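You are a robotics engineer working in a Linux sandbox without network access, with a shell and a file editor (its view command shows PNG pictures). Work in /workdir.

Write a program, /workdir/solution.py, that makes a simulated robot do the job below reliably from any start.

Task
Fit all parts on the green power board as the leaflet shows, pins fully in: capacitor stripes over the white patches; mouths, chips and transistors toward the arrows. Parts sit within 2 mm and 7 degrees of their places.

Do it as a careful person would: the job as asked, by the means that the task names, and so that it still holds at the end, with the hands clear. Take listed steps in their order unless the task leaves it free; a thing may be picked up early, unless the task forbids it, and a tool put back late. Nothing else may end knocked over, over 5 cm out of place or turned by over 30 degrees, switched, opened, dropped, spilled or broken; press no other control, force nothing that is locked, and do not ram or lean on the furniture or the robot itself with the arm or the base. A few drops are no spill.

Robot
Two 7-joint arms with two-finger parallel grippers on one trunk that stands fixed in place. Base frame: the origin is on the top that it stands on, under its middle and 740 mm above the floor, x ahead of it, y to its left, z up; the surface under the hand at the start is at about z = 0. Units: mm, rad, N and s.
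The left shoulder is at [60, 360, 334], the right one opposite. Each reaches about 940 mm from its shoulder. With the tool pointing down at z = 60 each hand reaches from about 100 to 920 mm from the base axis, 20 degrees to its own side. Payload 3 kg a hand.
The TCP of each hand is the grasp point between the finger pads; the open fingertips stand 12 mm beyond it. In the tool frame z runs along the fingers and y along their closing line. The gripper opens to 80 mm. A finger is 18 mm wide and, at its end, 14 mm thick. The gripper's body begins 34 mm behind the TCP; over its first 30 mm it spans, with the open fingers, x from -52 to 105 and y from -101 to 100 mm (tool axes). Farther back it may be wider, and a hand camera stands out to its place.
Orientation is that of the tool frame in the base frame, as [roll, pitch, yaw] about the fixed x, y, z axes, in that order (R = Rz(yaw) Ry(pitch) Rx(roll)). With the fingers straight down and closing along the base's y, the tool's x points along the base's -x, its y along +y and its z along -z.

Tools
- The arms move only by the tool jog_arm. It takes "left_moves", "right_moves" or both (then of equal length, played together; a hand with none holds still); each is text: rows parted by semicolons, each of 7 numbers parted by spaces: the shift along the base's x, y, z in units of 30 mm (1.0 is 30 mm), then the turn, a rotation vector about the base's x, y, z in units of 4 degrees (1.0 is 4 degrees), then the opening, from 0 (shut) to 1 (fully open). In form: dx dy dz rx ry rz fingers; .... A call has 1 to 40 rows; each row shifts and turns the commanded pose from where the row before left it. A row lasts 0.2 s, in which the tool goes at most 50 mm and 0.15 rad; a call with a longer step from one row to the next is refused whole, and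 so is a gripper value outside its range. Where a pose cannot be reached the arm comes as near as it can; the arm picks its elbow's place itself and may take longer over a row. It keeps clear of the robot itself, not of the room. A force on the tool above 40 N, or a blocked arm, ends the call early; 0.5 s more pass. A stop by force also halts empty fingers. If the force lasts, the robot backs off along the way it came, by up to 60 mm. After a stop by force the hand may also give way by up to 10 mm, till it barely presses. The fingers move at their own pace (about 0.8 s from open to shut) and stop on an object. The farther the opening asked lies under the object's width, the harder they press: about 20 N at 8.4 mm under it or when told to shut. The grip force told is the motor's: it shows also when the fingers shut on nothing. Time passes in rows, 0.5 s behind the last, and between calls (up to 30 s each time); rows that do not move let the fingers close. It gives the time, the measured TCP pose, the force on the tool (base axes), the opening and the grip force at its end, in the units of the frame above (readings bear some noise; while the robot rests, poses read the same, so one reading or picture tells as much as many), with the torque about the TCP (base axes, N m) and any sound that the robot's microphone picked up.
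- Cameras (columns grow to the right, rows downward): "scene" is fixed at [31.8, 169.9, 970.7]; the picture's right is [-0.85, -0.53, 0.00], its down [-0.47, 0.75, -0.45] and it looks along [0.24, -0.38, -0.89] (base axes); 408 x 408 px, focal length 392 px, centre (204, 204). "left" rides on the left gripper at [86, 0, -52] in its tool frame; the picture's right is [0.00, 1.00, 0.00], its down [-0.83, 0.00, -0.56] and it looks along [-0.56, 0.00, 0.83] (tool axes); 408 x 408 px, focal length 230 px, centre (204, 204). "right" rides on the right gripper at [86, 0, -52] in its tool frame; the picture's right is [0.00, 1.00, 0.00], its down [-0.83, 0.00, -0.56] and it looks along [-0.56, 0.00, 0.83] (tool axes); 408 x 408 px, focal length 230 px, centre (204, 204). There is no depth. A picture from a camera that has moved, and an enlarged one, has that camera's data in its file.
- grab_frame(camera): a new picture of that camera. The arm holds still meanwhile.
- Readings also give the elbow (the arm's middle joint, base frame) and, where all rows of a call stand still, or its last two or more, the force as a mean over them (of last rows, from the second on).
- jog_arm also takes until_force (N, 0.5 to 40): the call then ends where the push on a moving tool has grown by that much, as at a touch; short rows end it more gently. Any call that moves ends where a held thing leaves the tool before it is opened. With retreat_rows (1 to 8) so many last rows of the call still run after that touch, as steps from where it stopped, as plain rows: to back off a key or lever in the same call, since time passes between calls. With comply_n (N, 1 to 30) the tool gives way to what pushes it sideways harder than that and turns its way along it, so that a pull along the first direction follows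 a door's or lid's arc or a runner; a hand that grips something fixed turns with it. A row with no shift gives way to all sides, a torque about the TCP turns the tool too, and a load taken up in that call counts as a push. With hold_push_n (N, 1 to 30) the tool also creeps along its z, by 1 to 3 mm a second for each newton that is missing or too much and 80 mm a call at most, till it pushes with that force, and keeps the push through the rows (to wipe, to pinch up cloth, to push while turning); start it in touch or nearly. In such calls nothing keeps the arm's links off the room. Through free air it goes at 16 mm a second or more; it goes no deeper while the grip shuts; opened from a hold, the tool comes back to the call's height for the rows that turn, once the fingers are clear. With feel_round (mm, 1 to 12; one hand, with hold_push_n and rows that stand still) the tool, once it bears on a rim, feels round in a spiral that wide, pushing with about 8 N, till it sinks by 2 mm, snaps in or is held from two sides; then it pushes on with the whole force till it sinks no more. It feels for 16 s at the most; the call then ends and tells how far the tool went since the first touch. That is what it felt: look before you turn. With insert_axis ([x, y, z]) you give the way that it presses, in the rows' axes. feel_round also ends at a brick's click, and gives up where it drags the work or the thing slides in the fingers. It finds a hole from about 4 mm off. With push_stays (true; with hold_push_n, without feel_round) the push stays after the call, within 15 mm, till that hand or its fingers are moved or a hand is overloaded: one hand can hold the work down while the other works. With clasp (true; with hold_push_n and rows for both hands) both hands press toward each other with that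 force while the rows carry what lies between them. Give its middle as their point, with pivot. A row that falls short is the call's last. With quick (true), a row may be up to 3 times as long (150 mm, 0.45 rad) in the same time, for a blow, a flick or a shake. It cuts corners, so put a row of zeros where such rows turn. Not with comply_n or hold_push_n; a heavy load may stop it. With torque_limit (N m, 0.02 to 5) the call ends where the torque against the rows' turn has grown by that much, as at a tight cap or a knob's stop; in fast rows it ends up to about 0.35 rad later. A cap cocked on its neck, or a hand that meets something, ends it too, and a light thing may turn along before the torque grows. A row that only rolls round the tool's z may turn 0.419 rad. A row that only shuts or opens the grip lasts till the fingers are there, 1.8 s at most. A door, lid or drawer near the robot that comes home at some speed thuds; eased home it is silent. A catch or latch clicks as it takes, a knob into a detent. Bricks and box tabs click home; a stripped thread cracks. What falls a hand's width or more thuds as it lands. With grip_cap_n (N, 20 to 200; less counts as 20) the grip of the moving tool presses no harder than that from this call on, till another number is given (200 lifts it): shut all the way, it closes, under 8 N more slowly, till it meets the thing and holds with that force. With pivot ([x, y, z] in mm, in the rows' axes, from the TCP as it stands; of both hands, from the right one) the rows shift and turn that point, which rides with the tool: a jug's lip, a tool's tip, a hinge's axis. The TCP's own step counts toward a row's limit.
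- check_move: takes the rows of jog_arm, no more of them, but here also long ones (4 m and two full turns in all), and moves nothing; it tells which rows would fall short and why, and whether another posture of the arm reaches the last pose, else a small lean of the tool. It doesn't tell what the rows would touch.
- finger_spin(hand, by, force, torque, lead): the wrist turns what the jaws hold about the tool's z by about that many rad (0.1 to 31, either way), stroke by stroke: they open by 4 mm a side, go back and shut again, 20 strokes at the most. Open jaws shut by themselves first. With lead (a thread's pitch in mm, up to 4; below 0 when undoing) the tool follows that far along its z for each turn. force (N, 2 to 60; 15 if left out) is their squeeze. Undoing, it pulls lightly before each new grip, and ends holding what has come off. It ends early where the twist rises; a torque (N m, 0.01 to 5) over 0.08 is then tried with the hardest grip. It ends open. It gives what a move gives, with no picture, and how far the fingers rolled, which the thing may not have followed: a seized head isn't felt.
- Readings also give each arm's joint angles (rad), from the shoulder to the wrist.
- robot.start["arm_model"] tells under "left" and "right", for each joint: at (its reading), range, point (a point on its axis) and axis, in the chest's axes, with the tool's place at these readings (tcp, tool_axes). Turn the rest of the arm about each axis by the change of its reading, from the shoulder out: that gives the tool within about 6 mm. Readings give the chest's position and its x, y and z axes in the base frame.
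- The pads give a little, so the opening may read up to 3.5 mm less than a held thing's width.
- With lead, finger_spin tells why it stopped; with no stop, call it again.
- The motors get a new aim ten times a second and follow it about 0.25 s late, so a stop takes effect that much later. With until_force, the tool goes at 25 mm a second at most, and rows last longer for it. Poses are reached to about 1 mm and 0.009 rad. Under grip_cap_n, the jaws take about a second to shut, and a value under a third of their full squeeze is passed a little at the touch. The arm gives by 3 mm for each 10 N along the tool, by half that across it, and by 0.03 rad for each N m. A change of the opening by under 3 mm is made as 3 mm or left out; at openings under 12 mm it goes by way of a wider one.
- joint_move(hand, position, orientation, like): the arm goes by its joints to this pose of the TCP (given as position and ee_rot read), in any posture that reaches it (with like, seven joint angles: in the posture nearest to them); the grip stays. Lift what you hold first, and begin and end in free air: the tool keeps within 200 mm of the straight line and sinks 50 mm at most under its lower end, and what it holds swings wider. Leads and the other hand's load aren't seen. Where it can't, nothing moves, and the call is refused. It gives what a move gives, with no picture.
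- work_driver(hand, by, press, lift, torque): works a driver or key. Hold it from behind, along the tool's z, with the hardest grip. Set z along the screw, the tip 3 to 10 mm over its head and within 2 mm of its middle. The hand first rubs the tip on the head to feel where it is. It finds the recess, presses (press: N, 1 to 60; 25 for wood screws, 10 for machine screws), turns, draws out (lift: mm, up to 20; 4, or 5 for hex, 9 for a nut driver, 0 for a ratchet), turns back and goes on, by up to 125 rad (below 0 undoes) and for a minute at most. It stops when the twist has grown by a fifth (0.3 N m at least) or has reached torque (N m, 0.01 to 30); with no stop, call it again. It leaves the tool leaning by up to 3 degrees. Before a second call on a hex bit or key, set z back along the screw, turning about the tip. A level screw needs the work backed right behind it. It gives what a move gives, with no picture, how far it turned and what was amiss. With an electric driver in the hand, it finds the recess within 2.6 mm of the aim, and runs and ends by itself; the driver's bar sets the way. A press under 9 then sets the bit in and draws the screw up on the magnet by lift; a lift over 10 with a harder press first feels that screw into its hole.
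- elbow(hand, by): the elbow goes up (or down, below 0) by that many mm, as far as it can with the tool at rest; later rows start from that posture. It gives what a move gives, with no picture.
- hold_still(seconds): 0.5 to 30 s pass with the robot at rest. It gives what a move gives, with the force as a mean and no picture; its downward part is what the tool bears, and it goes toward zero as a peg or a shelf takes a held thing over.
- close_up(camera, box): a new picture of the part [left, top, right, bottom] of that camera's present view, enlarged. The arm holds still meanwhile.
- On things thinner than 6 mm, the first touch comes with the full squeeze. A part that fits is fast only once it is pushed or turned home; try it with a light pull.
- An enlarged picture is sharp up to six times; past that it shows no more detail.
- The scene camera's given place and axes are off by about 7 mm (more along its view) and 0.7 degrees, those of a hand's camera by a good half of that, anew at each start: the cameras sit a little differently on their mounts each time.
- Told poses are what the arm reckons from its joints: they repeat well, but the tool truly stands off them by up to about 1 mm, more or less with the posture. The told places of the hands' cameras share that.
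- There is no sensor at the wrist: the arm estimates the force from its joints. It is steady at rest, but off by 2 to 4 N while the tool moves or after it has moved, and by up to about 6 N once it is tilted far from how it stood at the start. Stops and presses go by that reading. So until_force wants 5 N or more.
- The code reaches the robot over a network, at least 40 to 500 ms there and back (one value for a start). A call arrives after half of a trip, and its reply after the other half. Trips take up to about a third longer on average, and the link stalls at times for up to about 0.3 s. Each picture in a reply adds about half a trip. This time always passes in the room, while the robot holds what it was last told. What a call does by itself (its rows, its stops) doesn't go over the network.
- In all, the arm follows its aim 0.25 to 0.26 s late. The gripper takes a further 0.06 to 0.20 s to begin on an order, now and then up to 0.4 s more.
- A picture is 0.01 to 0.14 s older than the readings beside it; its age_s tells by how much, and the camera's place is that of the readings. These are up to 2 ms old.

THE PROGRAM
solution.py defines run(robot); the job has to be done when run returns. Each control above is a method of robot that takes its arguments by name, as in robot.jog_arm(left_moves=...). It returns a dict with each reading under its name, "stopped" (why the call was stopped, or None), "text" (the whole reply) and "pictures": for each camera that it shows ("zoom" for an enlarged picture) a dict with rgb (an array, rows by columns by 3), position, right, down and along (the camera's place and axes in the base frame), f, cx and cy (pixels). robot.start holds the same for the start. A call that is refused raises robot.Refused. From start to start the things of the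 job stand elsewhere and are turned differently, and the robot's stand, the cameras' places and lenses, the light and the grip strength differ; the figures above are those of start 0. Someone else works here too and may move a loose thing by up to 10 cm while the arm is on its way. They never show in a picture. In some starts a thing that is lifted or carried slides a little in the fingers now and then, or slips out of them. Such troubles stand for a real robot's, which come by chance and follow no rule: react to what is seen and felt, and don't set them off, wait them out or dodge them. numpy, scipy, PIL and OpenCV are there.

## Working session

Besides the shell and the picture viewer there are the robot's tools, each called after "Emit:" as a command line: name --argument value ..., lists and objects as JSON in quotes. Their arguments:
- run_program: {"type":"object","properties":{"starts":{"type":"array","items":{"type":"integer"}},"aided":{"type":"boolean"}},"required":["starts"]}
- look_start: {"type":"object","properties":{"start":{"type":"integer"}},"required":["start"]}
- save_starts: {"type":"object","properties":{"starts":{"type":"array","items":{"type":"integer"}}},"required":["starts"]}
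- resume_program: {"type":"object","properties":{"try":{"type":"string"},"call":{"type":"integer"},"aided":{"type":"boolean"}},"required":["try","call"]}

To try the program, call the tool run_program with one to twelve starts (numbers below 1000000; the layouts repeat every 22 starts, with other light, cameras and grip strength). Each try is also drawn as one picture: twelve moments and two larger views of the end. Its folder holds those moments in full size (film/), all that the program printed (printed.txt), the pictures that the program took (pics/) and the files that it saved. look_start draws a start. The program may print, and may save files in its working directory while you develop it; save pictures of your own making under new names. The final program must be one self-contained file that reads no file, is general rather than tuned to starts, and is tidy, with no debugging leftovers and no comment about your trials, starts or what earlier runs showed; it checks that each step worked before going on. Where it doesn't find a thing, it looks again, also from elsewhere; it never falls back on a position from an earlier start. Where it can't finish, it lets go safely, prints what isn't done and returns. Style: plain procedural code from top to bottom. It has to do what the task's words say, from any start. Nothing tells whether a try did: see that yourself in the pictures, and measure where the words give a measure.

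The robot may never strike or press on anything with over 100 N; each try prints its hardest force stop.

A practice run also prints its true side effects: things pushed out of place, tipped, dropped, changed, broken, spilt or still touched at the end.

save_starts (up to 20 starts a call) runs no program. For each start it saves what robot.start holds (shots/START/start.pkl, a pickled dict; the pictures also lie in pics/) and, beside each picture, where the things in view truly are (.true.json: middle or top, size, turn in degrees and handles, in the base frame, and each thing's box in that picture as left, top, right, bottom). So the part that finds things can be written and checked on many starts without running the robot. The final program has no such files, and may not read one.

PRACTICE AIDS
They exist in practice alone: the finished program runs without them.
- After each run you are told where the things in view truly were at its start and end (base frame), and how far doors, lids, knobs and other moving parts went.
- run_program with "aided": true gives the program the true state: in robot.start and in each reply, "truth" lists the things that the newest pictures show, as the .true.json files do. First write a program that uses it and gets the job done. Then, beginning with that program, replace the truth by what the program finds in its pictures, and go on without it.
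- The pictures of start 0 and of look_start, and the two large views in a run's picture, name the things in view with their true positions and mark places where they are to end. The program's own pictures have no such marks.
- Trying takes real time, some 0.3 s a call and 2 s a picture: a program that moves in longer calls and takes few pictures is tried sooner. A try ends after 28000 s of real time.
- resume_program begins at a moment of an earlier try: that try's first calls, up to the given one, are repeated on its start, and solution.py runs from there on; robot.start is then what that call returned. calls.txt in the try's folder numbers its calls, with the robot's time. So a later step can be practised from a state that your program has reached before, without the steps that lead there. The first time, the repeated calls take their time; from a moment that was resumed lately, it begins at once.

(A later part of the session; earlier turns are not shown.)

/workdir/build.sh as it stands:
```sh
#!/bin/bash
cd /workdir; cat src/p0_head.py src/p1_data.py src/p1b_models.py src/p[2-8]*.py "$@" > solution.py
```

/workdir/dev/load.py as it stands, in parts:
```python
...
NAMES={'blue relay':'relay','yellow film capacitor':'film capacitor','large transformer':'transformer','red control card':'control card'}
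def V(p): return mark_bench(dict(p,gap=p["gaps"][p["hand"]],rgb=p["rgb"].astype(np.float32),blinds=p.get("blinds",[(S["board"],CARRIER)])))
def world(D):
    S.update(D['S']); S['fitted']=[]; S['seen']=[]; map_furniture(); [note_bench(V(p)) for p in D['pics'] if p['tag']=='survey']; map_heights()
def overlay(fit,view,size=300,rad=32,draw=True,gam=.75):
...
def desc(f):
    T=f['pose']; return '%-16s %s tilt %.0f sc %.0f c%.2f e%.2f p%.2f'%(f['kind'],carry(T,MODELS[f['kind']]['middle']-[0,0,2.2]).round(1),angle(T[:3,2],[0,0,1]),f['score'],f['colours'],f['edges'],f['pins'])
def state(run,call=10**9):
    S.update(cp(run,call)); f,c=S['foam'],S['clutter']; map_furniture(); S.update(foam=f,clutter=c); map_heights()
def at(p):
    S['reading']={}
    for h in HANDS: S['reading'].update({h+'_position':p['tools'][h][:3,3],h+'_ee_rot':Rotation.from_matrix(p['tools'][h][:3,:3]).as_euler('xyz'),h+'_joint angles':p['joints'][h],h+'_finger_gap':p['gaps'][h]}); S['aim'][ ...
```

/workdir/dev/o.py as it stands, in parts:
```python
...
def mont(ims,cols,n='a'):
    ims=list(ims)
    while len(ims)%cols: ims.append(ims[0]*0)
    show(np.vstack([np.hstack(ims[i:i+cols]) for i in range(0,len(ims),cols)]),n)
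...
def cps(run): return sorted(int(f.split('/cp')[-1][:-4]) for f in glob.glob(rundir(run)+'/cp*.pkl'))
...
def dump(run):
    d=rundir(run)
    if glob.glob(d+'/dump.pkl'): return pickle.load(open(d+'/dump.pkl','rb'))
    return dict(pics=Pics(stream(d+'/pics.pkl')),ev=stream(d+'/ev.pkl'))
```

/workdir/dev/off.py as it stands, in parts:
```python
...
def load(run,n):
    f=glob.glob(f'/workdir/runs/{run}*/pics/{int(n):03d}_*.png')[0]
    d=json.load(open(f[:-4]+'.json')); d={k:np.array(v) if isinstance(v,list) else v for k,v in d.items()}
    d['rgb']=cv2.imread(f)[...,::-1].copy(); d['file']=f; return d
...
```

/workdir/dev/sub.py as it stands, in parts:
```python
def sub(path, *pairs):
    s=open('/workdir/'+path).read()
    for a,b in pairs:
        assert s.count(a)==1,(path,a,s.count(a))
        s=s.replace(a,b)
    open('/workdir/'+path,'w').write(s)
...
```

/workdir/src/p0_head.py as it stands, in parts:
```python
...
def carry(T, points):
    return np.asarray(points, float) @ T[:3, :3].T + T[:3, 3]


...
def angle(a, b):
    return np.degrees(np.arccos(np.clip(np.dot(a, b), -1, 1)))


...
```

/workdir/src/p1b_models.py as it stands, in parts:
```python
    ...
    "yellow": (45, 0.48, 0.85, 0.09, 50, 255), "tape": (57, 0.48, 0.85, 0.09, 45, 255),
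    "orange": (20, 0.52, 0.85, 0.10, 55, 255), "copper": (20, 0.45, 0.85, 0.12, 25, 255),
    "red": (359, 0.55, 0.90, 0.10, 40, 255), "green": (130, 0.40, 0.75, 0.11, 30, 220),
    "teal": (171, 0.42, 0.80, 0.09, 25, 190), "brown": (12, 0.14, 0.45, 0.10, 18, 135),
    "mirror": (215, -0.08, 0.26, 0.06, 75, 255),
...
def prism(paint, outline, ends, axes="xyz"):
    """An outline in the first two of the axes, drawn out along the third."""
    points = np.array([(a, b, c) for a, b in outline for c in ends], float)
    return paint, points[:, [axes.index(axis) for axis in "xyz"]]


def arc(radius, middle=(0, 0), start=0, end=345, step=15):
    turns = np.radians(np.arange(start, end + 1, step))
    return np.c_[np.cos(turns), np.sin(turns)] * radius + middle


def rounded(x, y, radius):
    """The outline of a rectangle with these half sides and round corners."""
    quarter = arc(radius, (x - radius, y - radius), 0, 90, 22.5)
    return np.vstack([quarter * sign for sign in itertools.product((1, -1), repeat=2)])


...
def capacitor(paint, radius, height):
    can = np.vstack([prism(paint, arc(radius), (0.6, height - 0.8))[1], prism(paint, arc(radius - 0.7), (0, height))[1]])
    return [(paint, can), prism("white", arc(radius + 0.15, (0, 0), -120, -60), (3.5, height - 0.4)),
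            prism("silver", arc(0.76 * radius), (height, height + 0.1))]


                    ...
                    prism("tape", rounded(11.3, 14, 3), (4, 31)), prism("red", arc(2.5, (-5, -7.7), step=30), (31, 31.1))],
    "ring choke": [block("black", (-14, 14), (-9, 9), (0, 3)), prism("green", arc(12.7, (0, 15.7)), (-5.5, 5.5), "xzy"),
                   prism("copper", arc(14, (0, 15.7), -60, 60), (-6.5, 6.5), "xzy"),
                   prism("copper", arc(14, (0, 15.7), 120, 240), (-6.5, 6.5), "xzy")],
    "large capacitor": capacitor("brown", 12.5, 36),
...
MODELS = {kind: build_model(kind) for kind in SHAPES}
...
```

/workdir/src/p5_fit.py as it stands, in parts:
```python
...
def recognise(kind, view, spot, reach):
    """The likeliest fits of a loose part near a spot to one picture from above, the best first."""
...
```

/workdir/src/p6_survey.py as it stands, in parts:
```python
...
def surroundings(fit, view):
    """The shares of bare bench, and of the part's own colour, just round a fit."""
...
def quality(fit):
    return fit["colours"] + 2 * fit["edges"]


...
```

```bash
cd /workdir; cat src/p5_fit.py; cat dev/load.py | cut -c1-200
```

```text
# ---------------------------------------------------------------- fitting a model to pictures

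ON_BENCH = (4, 4, 0.5, 0.05, 0.05, 0.3)  # how far a first guess of a loose part's pose is trusted


def likeness(rgb, paint):
    """How well colours agree with a paint (a name, or an array of numbers): 0 to 1."""
    number = PAINT_NAMES.index(paint) if isinstance(paint, str) else paint
    hue, pale, deep, width, dark, bright = np.moveaxis(PAINT_TABLE[number], -1, 0)
    r, g, b = np.moveaxis(rgb, -1, 0)
    value = np.maximum(np.maximum(r, g), b)
    x, y = r - (g + b) / 2, (g - b) * 0.866
    cos, sin = np.cos(np.radians(hue)), np.sin(np.radians(hue))
    along, across = x * cos + y * sin, np.abs(y * cos - x * sin)
    off = np.maximum(np.maximum(pale * value - along, along - deep * value), 0) ** 2
    off += np.maximum(across - width * value, 0) ** 2
    off = off / (1.5 + 0.035 * value) ** 2 + np.maximum(np.maximum(dark - value, value - bright), 0) ** 2 / 150
    return np.exp(-off / 2)


def mark_bench(view):
    """Adds to a view where it shows the foam pads, and how much each pixel looks like bare mat or foam."""
    rgb = cv2.GaussianBlur(view["rgb"], (0, 0), 0.8)
    mat, foam = likeness(rgb, "mat"), likeness(rgb, "foam")
    dimmest = 0.75 * np.median(rgb[mat > 0.5, 2]) if (mat > 0.5).mean() > 0.1 else 70
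    count, labels, stats, _ = cv2.connectedComponentsWithStats(
        cv2.morphologyEx(((foam > 0.5) & (rgb[..., 0] > dimmest)).astype(np.uint8), cv2.MORPH_OPEN, disc(3)))
    view["pads"] = np.zeros(mat.shape, np.uint8)
    for label in range(1, count):
        if stats[label, 4] > 300 * (view["f"] / view["camera"][2, 3]) ** 2:
            cv2.fillConvexPoly(view["pads"], cv2.convexHull(cv2.findNonZero((labels == label).astype(np.uint8))), 1)
    if view["pads"].any():
        foam *= (rgb[..., 0] > 0.5 * np.median(rgb[view["pads"] > 0, 0])) * cv2.dilate(view["pads"], disc(3))
        mat = np.maximum(mat, foam)
    view["bare"] = mat
    return view


def disc(radius):
    return cv2.getStructuringElement(cv2.MORPH_ELLIPSE, (2 * int(round(radius)) + 1,) * 2)


def gain(rgb, bare, paint):
    """What it counts for a pose that it puts this paint on these colours."""
    return likeness(rgb, paint) * (1.5 - bare) - 0.5 - 0.3 * bare


def in_sight(model, pose, view, points):
    """Which points of a part a picture shows: neither the part itself nor a blind is in the way."""
    eye = carry(inverse(pose), view["camera"][:3, 3])
    pixels = project(view, carry(pose, points))
    seen = (pixels > 3).all(1) & (pixels < len(view["rgb"]) - 4).all(1) & (first_hit(model["pack"], eye, points)[1] < 0.4)
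    for T, pack in view["blinds"]:
        seen &= first_hit(pack, carry(inverse(T), view["camera"][:3, 3]), carry(inverse(T) @ pose, points))[1] < 0
    return seen


def profiles(pose, view, points, along, reach):
    """The colours on short lines across edges: their directions in space, steps in mm, and colours."""
    points, along = carry(pose, points), along @ pose[:3, :3].T
    rays = points - view["camera"][:3, 3]
    across = unit(np.cross(along, rays))
    step = max(0.15, 0.7 * np.linalg.norm(rays, axis=1).mean() / view["f"])
    steps = np.arange(-int(reach / step) - 8, int(reach / step) + 9) * step
    lines = points[:, None] + steps[:, None] * across[:, None]
    colours = sum(sample(view["rgb"], project(view, lines + k * along[:, None])) for k in (-0.45, 0, 0.45)) / 3
    return points, across, steps, colours


def best_peaks(steps, strength, evidence, reach):
    """On each line the place of the likeliest peak, and its evidence."""
    before, at, after = strength[:, :-2], strength[:, 1:-1], strength[:, 2:]
    evidence = evidence[:, 1:-1] * (at >= before) * (at > after)
    rows, k = np.arange(len(at)), (evidence * np.exp(-0.5 * (steps[1:-1] / reach * 1.5) ** 2)).argmax(1)
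    before, at, after = before[rows, k], at[rows, k], after[rows, k]
    fine = np.clip((after - before) / np.maximum(2 * (2 * at - before - after), 1e-6), -0.5, 0.5)
    return steps[k + 1] + fine * (steps[1] - steps[0]), evidence[rows, k]


def measure_edges(model, pose, view, reach):
    """Points on the visible edges, directions across them, how far off they show, and the evidence."""
    eye, edges = carry(inverse(pose), view["camera"][:3, 3]), model["edges"]
    toward = unit(eye - edges[:, :3])
    one, two = (edges[:, 6:9] * toward).sum(1), (edges[:, 9:12] * toward).sum(1)
    sharp = (edges[:, 6:9] * edges[:, 9:12]).sum(1) < 0.75
    useful = ((one > 0) != (two > 0)) | (sharp & (np.minimum(one, two) > 0.12))
    edges = edges[useful & (np.abs((edges[:, 3:6] * toward).sum(1)) < 0.9)]
    edges = edges[in_sight(model, pose, view, edges[:, :3])]
    if not len(edges):
        return np.zeros((0, 8))
    points, across, steps, colours = profiles(pose, view, edges[:, :3], edges[:, 3:6], reach)
    colours = (colours[:, :-1] + colours[:, 1:]) / 2
    jump = np.linalg.norm(colours[:, 5:-3] - colours[:, 3:-5], axis=2)
    sides = [(colours[:, 1:-7] + colours[:, 2:-6]) / 2, (colours[:, 6:-2] + colours[:, 7:-1]) / 2]
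    solids = [first_hit(model["pack"], eye, edges[:, :3] + k * across @ pose[:3, :3])[0] for k in (-0.45, 0.45)]
    paints = [model["paints"][np.where(a < 0, b, a)][:, None] for a, b in (solids, solids[::-1])]
    evidence = jump / (jump + 5 + 0.06 * np.maximum(*sides).max(2))
    for side, solid, paint in zip(sides, solids, paints):
        like, floor = likeness(side, paint), np.where(paint == MIRROR, 0.6, 0.12)
        evidence *= np.where(solid[:, None] < 0, 1 - 0.7 * like * (1 - likeness(side, "mat")), floor + (1 - floor) * like)
    off, evidence = best_peaks((steps[4:-5] + steps[5:-4]) / 2, jump, evidence, reach)
    return np.c_[points, across, off, evidence][np.maximum(*solids) >= 0]


def measure_pins(model, pose, view, reach):
    """The same for the pins, which show as thin lines that differ from both their sides."""
    pins = model["pins"][in_sight(model, pose, view, model["pins"])]
    if not len(pins):
        return np.zeros((0, 8))
    points, across, steps, colours = profiles(pose, view, pins, np.tile([0, 0, 1.0], (len(pins), 1)), reach + 1)
    wide, half = min(7, int(round(1.0 / (steps[1] - steps[0])))), max(1, int(0.46 / (steps[1] - steps[0])))
    at = np.arange(7, len(steps) - 7)
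    ridge = np.mean([np.minimum(*(np.linalg.norm(colours[:, at + k] - colours[:, at + side], axis=2)
                                  for side in (-wide, wide))) for k in range(-half, half + 1)], axis=0)
    off, evidence = best_peaks(steps[at], ridge, ridge ** 2 / (ridge ** 2 + 25 ** 2), reach)
    return np.c_[points, across, off, evidence]


def shifted(view, wobble):
    """The view with its camera moved by its share of the error between the arms' reckonings."""
    return dict(view, camera=shift(*(view.get("slack", np.zeros((3, 3))) @ wobble)) @ view["camera"])


def refine(kind, pose, views, reaches=(3, 2, 1.2, 0.7), wobble=(0, 0, 0), trust=(4, 4, 4, 0.3, 0.3, 0.3), prior=None):
    """Moves a pose till the part's edges and pins lie on those of the pictures."""
    model, wobble = MODELS[kind], np.array(wobble, float)
    prior = (pose if prior is None else prior) @ shift(*model["middle"])
    firm = np.r_[1 / np.array(trust), 1, 1, 1] ** 2
    for reach in reaches:
        middle, rows = carry(pose, model["middle"]), []
        for view in views:
            for measure, weight in ((measure_edges, 1), (measure_pins, 2)):
                m = measure(model, pose, shifted(view, wobble), reach)
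                rows.append(np.c_[m[:, 3:6], np.cross(m[:, :3] - middle, m[:, 3:6]),
                                  -m[:, 3:6] @ view.get("slack", np.zeros((3, 3))), m[:, 6], weight * m[:, 7]])
        rows = np.vstack(rows)
        J, off, evidence = rows[:, :9], rows[:, 9], rows[:, 10]
        pull, x = np.r_[difference(pose @ shift(*model["middle"]), prior), -wobble], np.zeros(9)
        for scale in reach * np.array([1, 0.6, 0.4, 0.3]):
            w = 4 * evidence / (1 + ((off - J @ x) / scale) ** 2) ** 2
            x = np.linalg.solve(J.T * w @ J + np.diag(firm), J.T @ (w * off) + firm * pull)
        pose = twist(x[3:6], middle + x[:3]) @ shift(*-middle) @ pose
        wobble = wobble + x[6:]
    return judge(kind, pose, views, wobble)


def judge(kind, pose, views, wobble=np.zeros(3)):
    """How well a pose explains the pictures: a sum, and the shares of colours, edges and pins that agree."""
    model, colours, edges, pins = MODELS[kind], [], [], []
    for view in views:
        view, skin = shifted(view, wobble), model["skin"]
        toward = unit(carry(inverse(pose), view["camera"][:3, 3]) - skin[:, :3])
        facing = (toward * skin[:, 3:6]).sum(1)
        mirrored = (2 * facing[:, None] * skin[:, 3:6] - toward) @ pose[:3, :3].T @ view.get("up", (0, 0, 1))
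        telling = (facing > 0.1) & ((skin[:, 7] != MIRROR) | (mirrored > 0))  # bright metal that mirrors the bench isn't
        skin, facing = skin[telling], facing[telling]
        seen = in_sight(model, pose, view, skin[:, :3])
        if seen.any():
            pixels = project(view, carry(pose, skin[seen, :3]))[None]
            gains = gain(sample(view["rgb"], pixels), sample(view["bare"], pixels), skin[seen, 7].astype(int))[0]
            colours.append(np.c_[gains, (skin[:, 6] * facing)[seen]])
        for found, measure in ((edges, measure_edges), (pins, measure_pins)):
            m = measure(model, pose, view, 0.6)
            found.append(m[:, 7] * np.exp(-0.5 * (m[:, 6] / 0.35) ** 2))
    colours, edges, pins = np.vstack(colours + [[0, 1]]), np.concatenate(edges), np.concatenate(pins)
    return dict(kind=kind, pose=pose, wobble=wobble, colours=np.average(colours[:, 0], weights=colours[:, 1]),
                edges=edges.sum() / max(len(edges), 1), pins=pins.sum() / max(len(pins), 1),
                score=0.3 * colours[:, 0] @ colours[:, 1] + (edges - 0.2).sum() + 4 * (pins - 0.3).sum())


def attitudes(tilts, step):
    """Orientations of a part: a group with all headings for each side that may be up."""
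    return [[turn("z", heading) @ turn("x", tilt) @ turn("z", roll) for heading in range(0, 360, 15)] for tilt in tilts
            for roll in (range(0, 360, step) if 0 < tilt < 180 else [0])]


RESTING = attitudes((0, 90, 180), 90)
LEANING = attitudes((20, 45, 70, 115, 150), 45)


def match_templates(kind, view, spot, reach, groups):
    """For each group of orientations the one, and the place near the spot, that suits a picture best."""
    model, cell, half = MODELS[kind], 1.4, 22
    eye = view["camera"][:3, 3]
    depth, ahead = np.linalg.norm(spot - eye), unit(spot - eye)
    right = unit(np.cross(view["camera"][:3, 1], ahead))
    axes = np.array([right, np.cross(ahead, right), ahead])
    steps = np.arange(-int(reach / cell) - half, int(reach / cell) + half + 1) * cell
    plane = spot + np.stack(np.meshgrid(steps, steps), -1) @ axes[:2]
    pixels = project(view, plane)
    rgb = sample(cv2.GaussianBlur(view["rgb"], (0, 0), 0.25 * cell * view["f"] / depth), pixels)
    inside = ((pixels > 0) & (pixels < len(view["rgb"]))).all(2)
    gains = {paint: (gain(rgb, sample(view["bare"], pixels), paint) * inside).astype(np.float32) for paint in set(model["paints"])}
    found = []
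    for group in groups:
        tries = []
        for T in group:
            R = axes @ T[:3, :3]
            skin = model["skin"][model["skin"][:, 3:6] @ R[2] < 0.1]
            p = (skin[:, :3] - model["middle"] - 0.4 * skin[:, 3:6]) @ R.T
            order = np.argsort(-p[:, 2])
            cells = np.rint(p[order, :2] / (1 + p[order, 2:] / depth) / cell).astype(int) + half
            template = np.full((2 * half + 1,) * 2, -1)
            template[cells[:, 1], cells[:, 0]] = skin[order, 7]
            total = sum(cv2.matchTemplate(G, (template == paint).astype(np.float32), cv2.TM_CCORR) for paint, G in gains.items())
            _, best, _, (i, j) = cv2.minMaxLoc(total)
            tries.append((best, placed(T, plane[j + half, i + half]) @ shift(*-model["middle"])))
        found.append(max(tries, key=lambda item: item[0]))
    return sorted(found, key=lambda item: -item[0])


def set_down(kind, pose, eye):
    """The pose moved along the line of sight till the part rests on the bench."""
    model = MODELS[kind]
    for _ in range(2):
        body, tips, middle = (carry(pose, p) for p in (model["skin"][::5, :3], model["tips"], model["middle"]))
        level = BOARD_TOP if 0 < S["furniture"][map_cells(middle)] < 30 else 0
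        under = np.maximum(FOAM_TOP * S["foam"][map_cells(body[:, None] + 2 * BALL[::2])].min(1), level)
        in_holes = any(PLACES[n][0] == kind and np.linalg.norm((S["board"] @ place_pose(n) - pose)[:2, 3]) < 4
                       for n in range(len(PLACES)))
        sink = min(np.percentile(body[:, 2] - under, 2), tips[:, 2].min() - level + PIN_LENGTH * in_holes)
        pose = shift(*(middle - eye) * sink / (eye - middle)[2]) @ pose
    return pose


def rests(fit):
    """Whether a pose is one in which the part stays by itself on a level top."""
    up = fit["pose"][2, :3]
    return np.abs(up).max() > 0.98 or fit["kind"] in ROUND and abs(up[2]) < 0.15


def merit(fit):
    return fit["score"] * (1 if rests(fit) else 0.85)


def twins(kind, pose, flips):
    """The poses in which a part would have much the same outline."""
    middle = shift(*MODELS[kind]["middle"])
    rolls = range(0, 360, 20) if kind in ROUND else (0, 180)
    return [pose @ middle @ turn("x", flip) @ turn("z", roll) @ inverse(middle) for flip in flips for roll in rolls]


def best_twin(fit, views, doubt=0, flips=(0, 180), **options):
    """The fit turned the way round that explains the pictures best, if that is better by more than the doubt."""
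    kind = fit["kind"]
    fits = sorted((judge(kind, T, views, fit["wobble"]) for T in twins(kind, fit["pose"], flips)), key=lambda f: -f["score"])
    fits = [refine(kind, f["pose"], views, (1.5, 1, 0.7), f["wobble"], **options) for f in fits[:4]]
    return max(fits + [fit], key=lambda f: f["score"] - doubt * (apart(f["pose"], fit["pose"])[1] > 90))


def best_height(fit, views):
    """The fit to the first of two views, moved up along its line of sight to where the second has the part."""
    sight = views[0]["camera"][:3, 3] - carry(fit["pose"], MODELS[fit["kind"]]["middle"])
    fits = [refine(fit["kind"], shift(*sight * up / sight[2]) @ fit["pose"], views, (3, 2)) for up in range(0, 40, 6)]
    best = refine(fit["kind"], max(fits, key=lambda f: f["score"])["pose"], views)
    return best if best["pose"][2, 3] > fit["pose"][2, 3] + 4 and convincing(best) else fit


def recognise(kind, view, spot, reach):
    """The likeliest fits of a loose part near a spot to one picture from above, the best first."""
    eye, fits = view["camera"][:3, 3], []
    for groups, count in ((RESTING, 4), (LEANING, 8)):
        rough = match_templates(kind, view, spot, reach, groups)[:count]
        some = [refine(kind, set_down(kind, T, eye), [view], trust=ON_BENCH) for _, T in rough]
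        fits += [best_twin(f, [view], trust=ON_BENCH) for f in sorted(some, key=lambda f: -f["score"])[:2]]
    return sorted(fits, key=merit, reverse=True)
import glob as _g,time
exec(open('/workdir/dev/o.py').read())
for _f in sorted(_g.glob('/workdir/src/p*.py')): exec(compile(open(_f).read(),_f,'exec'))
SILK=np.ones(3)
NAMES={'blue relay':'relay','yellow film capacitor':'film capacitor','large transformer':'transformer','red control card':'control card'}
def V(p): return mark_bench(dict(p,gap=p["gaps"][p["hand"]],rgb=p["rgb"].astype(np.float32),blinds=p.get("blinds",[(S["board"],CARRIER)])))
def world(D):
    S.update(D['S']); S['fitted']=[]; S['seen']=[]; map_furniture(); [note_bench(V(p)) for p in D['pics'] if p['tag']=='survey']; map_heights()
def overlay(fit,view,size=300,rad=32,draw=True,gam=.75):
    m=MODELS[fit['kind']]; view=shifted(view,fit['wobble']); c=carry(fit['pose'],m['middle']); px=project(view,c); s=size/2/(view['f']*rad/np.linalg.norm(c-view['camera'][:3,3]))
    A=np.array([[s,0,size/2-s*px[0]],[0,s,size/2-s*px[1]]]); im=cv2.warpAffine(view['rgb'],A,(size,size),flags=cv2.INTER_CUBIC); im=(255*(np.clip(im,0,255)/255)**gam).astype(np.uint8)
    if draw:
      for me,col in ((measure_edges,(0,255,255)),(measure_pins,(255,0,255))):
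        r=me(m,fit['pose'],view,.6)
        for p,e,o in zip(project(view,r[:,:3])@A[:,:2].T+A[:,2],r[:,7],r[:,6]):
            cv2.circle(im,(int(p[0]*16),int(p[1]*16)),12,col if e>.25 and abs(o)<.4 else (255,60,0),-1,cv2.LINE_AA,4)
      cv2.putText(im,'%.0f c%.2f e%.2f p%.2f'%(fit['score'],fit['colours'],fit['edges'],fit['pins']),(2,12),0,.42,(255,255,255))
    return im
def desc(f):
    T=f['pose']; return '%-16s %s tilt %.0f sc %.0f c%.2f e%.2f p%.2f'%(f['kind'],carry(T,MODELS[f['kind']]['middle']-[0,0,2.2]).round(1),angle(T[:3,2],[0,0,1]),f['score'],f['colours'],f['edges'],f['p
def state(run,call=10**9):
    S.update(cp(run,call)); f,c=S['foam'],S['clutter']; map_furniture(); S.update(foam=f,clutter=c); map_heights()
def at(p):
    S['reading']={}
    for h in HANDS: S['reading'].update({h+'_position':p['tools'][h][:3,3],h+'_ee_rot':Rotation.from_matrix(p['tools'][h][:3,:3]).as_euler('xyz'),h+'_joint angles':p['joints'][h],h+'_finger_gap':p['ga
```

```bash
cd /workdir; cat > /tmp/t.py <<'E'
exec(open('/workdir/dev/load.py').read())
ims=[]
for run,n,kind in (('022_start5',37,'small capacitor'),('022_start16',22,'small capacitor'),('022_start5',57,'ring choke')):
    D=dump(run); state(run); p=D['pics'][n]; at(p); v=V(p)
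    fits=recognise(kind,v,p['target'],16)
    for f in fits[:2]: print(desc(f),'q%.2f'%quality(f),surroundings(f,v)); ims.append(overlay(f,v,200))
mont(ims,6)
E
python3 /tmp/t.py
```

```text
small capacitor  [ 404.8 -322.8   18.7] tilt 0 sc 22 c0.44 e0.15 p0.00 q0.73 (np.float32(0.97731453), np.float32(1.137697e-08))
small capacitor  [ 404.8 -322.8   18.7] tilt 0 sc 21 c0.45 e0.13 p0.00 q0.71 (np.float32(0.9775684), np.float32(1.6775545e-08))
small capacitor  [301.8 320.2  18.7] tilt 0 sc 11 c0.39 e0.07 p0.00 q0.53 (np.float32(0.9904194), np.float32(3.913672e-24))
small capacitor  [301.8 320.2  18.7] tilt 0 sc 11 c0.38 e0.07 p0.00 q0.53 (np.float32(0.9904063), np.float32(3.919033e-24))
ring choke       [ 289.9 -316.5   20. ] tilt 2 sc -5 c-0.00 e0.16 p0.00 q0.31 (np.float32(0.7181381), np.float32(0.11064084))
ring choke       [ 288.3 -316.7   22.1] tilt 93 sc -13 c-0.01 e0.15 p0.20 q0.30 (np.float32(0.6645846), np.float32(0.08422435))
```

View /workdir/v/a.png

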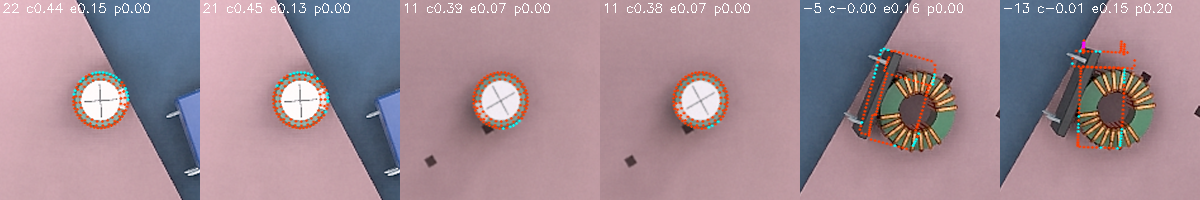

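```bash
cd /workdir; cat > /tmp/t.py <<'E'
exec(open('/workdir/dev/load.py').read())
import colorsys
ims=[]
def hsv(c):
    r,g,b=c; v=max(c); x,y=r-(g+b)/2,(g-b)*.866; return '(%.0f %.2f %.0f)'%(np.degrees(np.arctan2(y,x))%360,np.hypot(x,y)/v,v)
for run,n,c,r in (('022_start5',37,(204,204),30),('022_start16',22,(204,204),30),('022_start5',57,(248,248),50),('022_start18',28,(165,215),75),('022_start18',18,(204,204),50),('022_start18',21,(204,204),150)):
    D=dump(run); p=D['pics'][n]; im=p['rgb'][c[1]-r:c[1]+r,c[0]-r:c[0]+r]; ims.append(cv2.resize((255*(im/255.)**.75).astype(np.uint8),(400,400),interpolation=cv2.INTER_CUBIC))
    Z=im.reshape(-1,3).astype(np.float32); _,l,C=cv2.kmeans(Z,9,None,(3,20,1),3,cv2.KMEANS_PP_CENTERS)
    print(run,n,' '.join(hsv(x)+'%d%%'%(100*(l==i).mean()) for i,x in enumerate(C)))
mont(ims,3)
E
python3 /tmp/t.py
```

```text
022_start5 37 (347 0.22 161)18% (358 0.02 253)21% (212 0.35 80)10% (175 0.17 120)4% (172 0.24 156)9% (223 0.02 190)1% (198 0.31 92)8% (347 0.21 176)14% (347 0.21 146)11%
022_start16 22 (351 0.22 118)14% (278 0.02 220)3% (348 0.23 145)37% (170 0.22 126)10% (190 0.06 151)3% (355 0.06 81)12% (297 0.03 238)15% (358 0.15 38)1% (276 0.01 185)3%
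022_start5 57 (8 0.22 57)16% (352 0.24 132)16% (26 0.44 236)2% (135 0.25 102)7% (345 0.20 164)9% (17 0.60 39)7% (15 0.34 100)9% (351 0.24 152)19% (214 0.30 75)11%
022_start18 28 (143 0.40 70)7% (213 0.40 87)21% (19 0.62 99)7% (240 0.08 25)22% (347 0.23 128)5% (214 0.39 69)12% (168 0.12 40)14% (22 0.65 68)7% (20 0.61 151)1%
022_start18 18 (214 0.33 53)13% (348 0.24 145)9% (52 0.14 57)7% (214 0.40 86)27% (347 0.23 166)22% (21 0.57 120)4% (25 0.62 84)5% (141 0.39 105)7% (23 0.58 208)1%
022_start18 21 (141 0.27 89)3% (208 0.35 57)11% (348 0.24 157)17% (213 0.41 98)35% (20 0.64 134)2% (29 0.33 22)8% (21 0.68 84)4% (195 0.33 36)11% (348 0.24 133)5%
```

View /workdir/v/a.png

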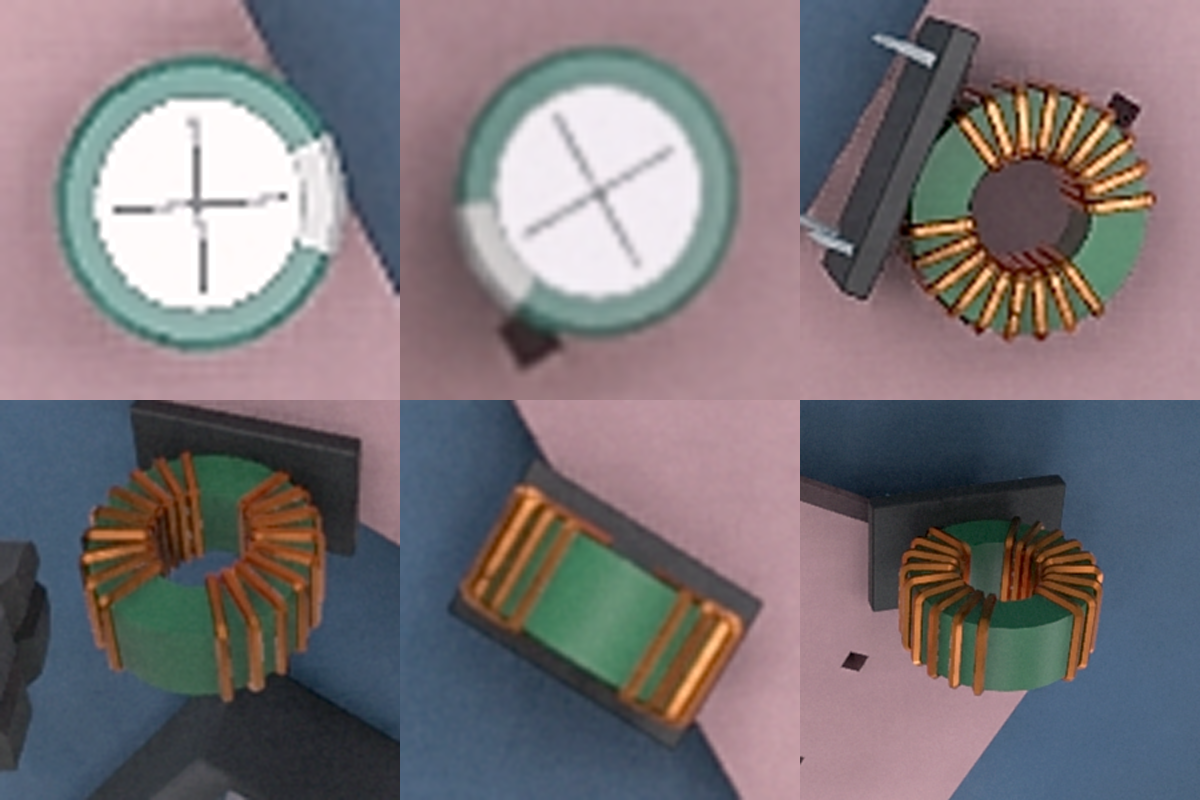

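```bash
cd /workdir; cp -r src src_old3; cat dev/sub.py; cat > /tmp/e.py <<'E'
exec(open('/workdir/dev/sub.py').read())
sub('src/p1b_models.py',
('"green": (130, 0.40, 0.75, 0.11, 30, 220)','"green": (133, 0.27, 0.75, 0.10, 30, 220)'),
('"teal": (171, 0.42, 0.80, 0.09, 25, 190)','"teal": (171, 0.22, 0.80, 0.07, 25, 200)'),
('"copper": (20, 0.45, 0.85, 0.12, 25, 255)','"copper": (22, 0.36, 0.85, 0.10, 25, 255)'),
('''    return [(paint, can), prism("white", arc(radius + 0.15, (0, 0), -120, -60), (3.5, height - 0.4)),
''','''    return [(paint, can), prism("white", sector(0.8 * radius, radius + 0.15, -114, -66, 12), (3.5, height + 0.05)),
'''),
('''def rounded(''','''def sector(inner, outer, start, end, step=15):
    return np.vstack([arc(inner, (0, 0), start, end, end - start), arc(outer, (0, 0), start, end, step)])


def rounded('''),
('''prism("green", arc(12.7, (0, 15.7)), (-5.5, 5.5), "xzy"),
                   prism("copper", arc(14, (0, 15.7), -60, 60), (-6.5, 6.5), "xzy"),
                   prism("copper", arc(14, (0, 15.7), 120, 240), (-6.5, 6.5), "xzy")],''',
''']
    + [prism("green", sector(6.8, 12.7, a, a + 60) + (0, 15.7), (-5.5, 5.5), "xzy") for a in (60, 240)]
    + [prism("copper", sector(6, 13.7, a, a + 60) + (0, 15.7), (-6.5, 6.5), "xzy") for a in (-60, 0, 120, 180)],'''),
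('(0, 3)), ]','(0, 3))]'))
E
python3 /tmp/e.py; cat > dev/r1.py <<'E'
# regression of recognise on the examine pictures of some runs: r1.py KINDS run...
exec(open('/workdir/dev/load.py').read())
kinds=sys.argv[1].split(','); ims=[]
for run in sys.argv[2:]:
    D=dump(run); done=set()
    if cps(run): state(run,0)
    else: world(D)
    for n,p in enumerate(list.__iter__(D['pics'])):
        if p['tag']!='examine' or not p.get('truth'): continue
        for x in p['truth']:
            k=NAMES.get(x['name'],x['name'])
            if 'centre' not in x or not any(a in k for a in kinds) or k not in MODELS or np.linalg.norm((np.array(x['centre'])-p['target'])[:2])>55 or tuple(x['centre']) in done: continue
            done.add(tuple(x['centre'])); v=V(D['pics'][n]); f=recognise(k,v,np.array(x['centre']),16)[0]
            print(run[:3],run[9:],n,k[:9],'d%.1f'%np.linalg.norm(carry(f['pose'],MODELS[k]['middle']-[0,0,2.2])-x['centre']),'t%.0f/%d'%(angle(f['pose'][:3,2],[0,0,1]),x['tilt']),'s%.0f c%.2f e%.2f q%.2f'%(f['score'],f['colours'],f['edges'],quality(f)))
            ims.append(overlay(f,v,150,26))
mont(ims[:32],8)
E
python3 dev/r1.py small,choke,drum,green,large\ c 022_start5 022_start16 022_start18 022_start14 022_start20 020_start4 020_start5
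```

```text
def sub(path, *pairs):
    s=open('/workdir/'+path).read()
    for a,b in pairs:
        assert s.count(a)==1,(path,a,s.count(a))
        s=s.replace(a,b)
    open('/workdir/'+path,'w').write(s)
def redef(path,name,text):
    import re
    s=open('/workdir/'+path).read(); i=s.index('def %s('%name); m=re.search(r'\n\n\n|\n*\Z',s[i:]); 
    t=text.strip('\n'); j=i+m.start()
    open('/workdir/'+path,'w').write(s[:i]+t+s[j:] if t else (s[:i]+s[j:].lstrip('\n')).rstrip('\n')+'\n')
022 5 18 green ter d0.5 t3/0 s124 c0.85 e0.61 q2.08
022 5 36 green ter d0.9 t88/90 s226 c0.81 e0.64 q2.08
022 5 37 small cap d0.8 t0/0 s89 c0.95 e0.53 q2.02
022 5 38 ring chok d1.5 t1/0 s131 c0.64 e0.42 q1.48
022 5 57 ring chok d1.3 t97/97 s155 c0.43 e0.31 q1.06
022 16 22 small cap d0.8 t0/0 s75 c0.87 e0.45 q1.76
022 18 18 ring chok d0.9 t3/1 s123 c0.55 e0.40 q1.35
022 18 33 ring chok d0.4 t2/0 s121 c0.64 e0.37 q1.38
022 14 18 drum indu d0.9 t0/0 s91 c0.92 e0.65 q2.23
022 20 18 small cap d0.9 t90/90 s155 c0.87 e0.44 q1.75
022 20 18 large cap d1.0 t0/0 s136 c0.75 e0.37 q1.49
022 20 37 large cap d1.0 t87/90 s239 c0.81 e0.32 q1.45
020 4 90 green ter d1.6 t88/90 s290 c0.93 e0.78 q2.49
020 5 49 small cap d0.3 t93/90 s166 c0.88 e0.54 q1.96
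020 5 49 small cap d0.7 t90/90 s156 c0.90 e0.45 q1.80
020 5 77 small cap d1.1 t89/90 s137 c0.82 e0.41 q1.64
020 5 83 large cap d1.2 t90/90 s272 c0.86 e0.46 q1.79
020 5 86 green ter d0.3 t1/0 s122 c0.86 e0.59 q2.04
020 5 93 green ter d0.8 t178/180 s173 c0.98 e0.77 q2.51
```

View /workdir/v/a.png

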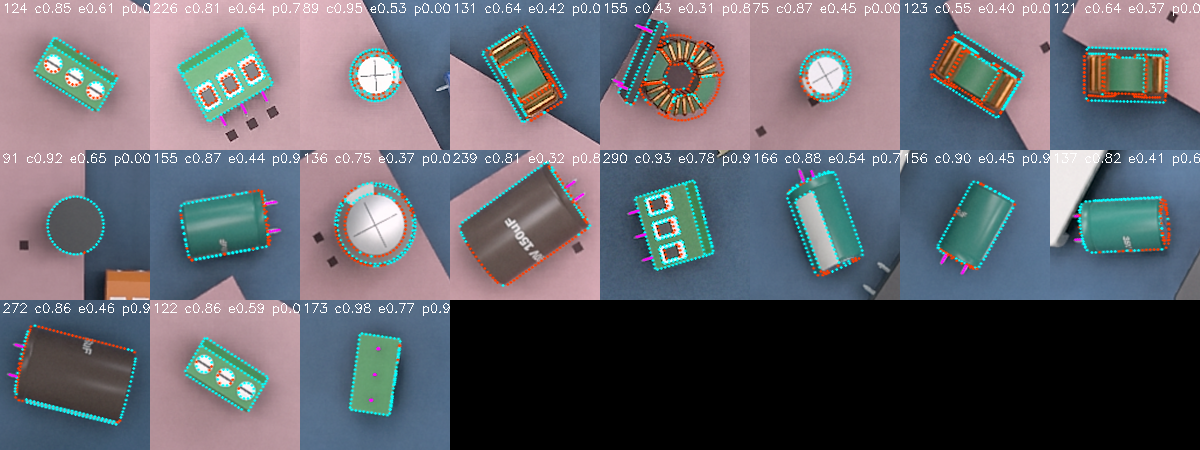

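```bash
cd /workdir; cat > /tmp/t.py <<'E'
exec(open('/workdir/dev/load.py').read())
ims=[]
for run,n,kind in (('022_start5',57,'ring choke'),('022_start20',18,'large capacitor'),('022_start20',37,'large capacitor')):
    D=dump(run); state(run); p=D['pics'][n]; at(p); v=V(p)
    print([x['size'] for x in p['truth'] if x['name']==kind])
    f=recognise(kind,v,p['target'],16)[0]; ims.append(overlay(f,v,400,24))
mont(ims,3)
E
python3 /tmp/t.py
```

```text
[[28.0, 18.0, 33.0]]
[[25.0, 25.0, 40.0]]
[[25.0, 25.0, 40.0]]
```

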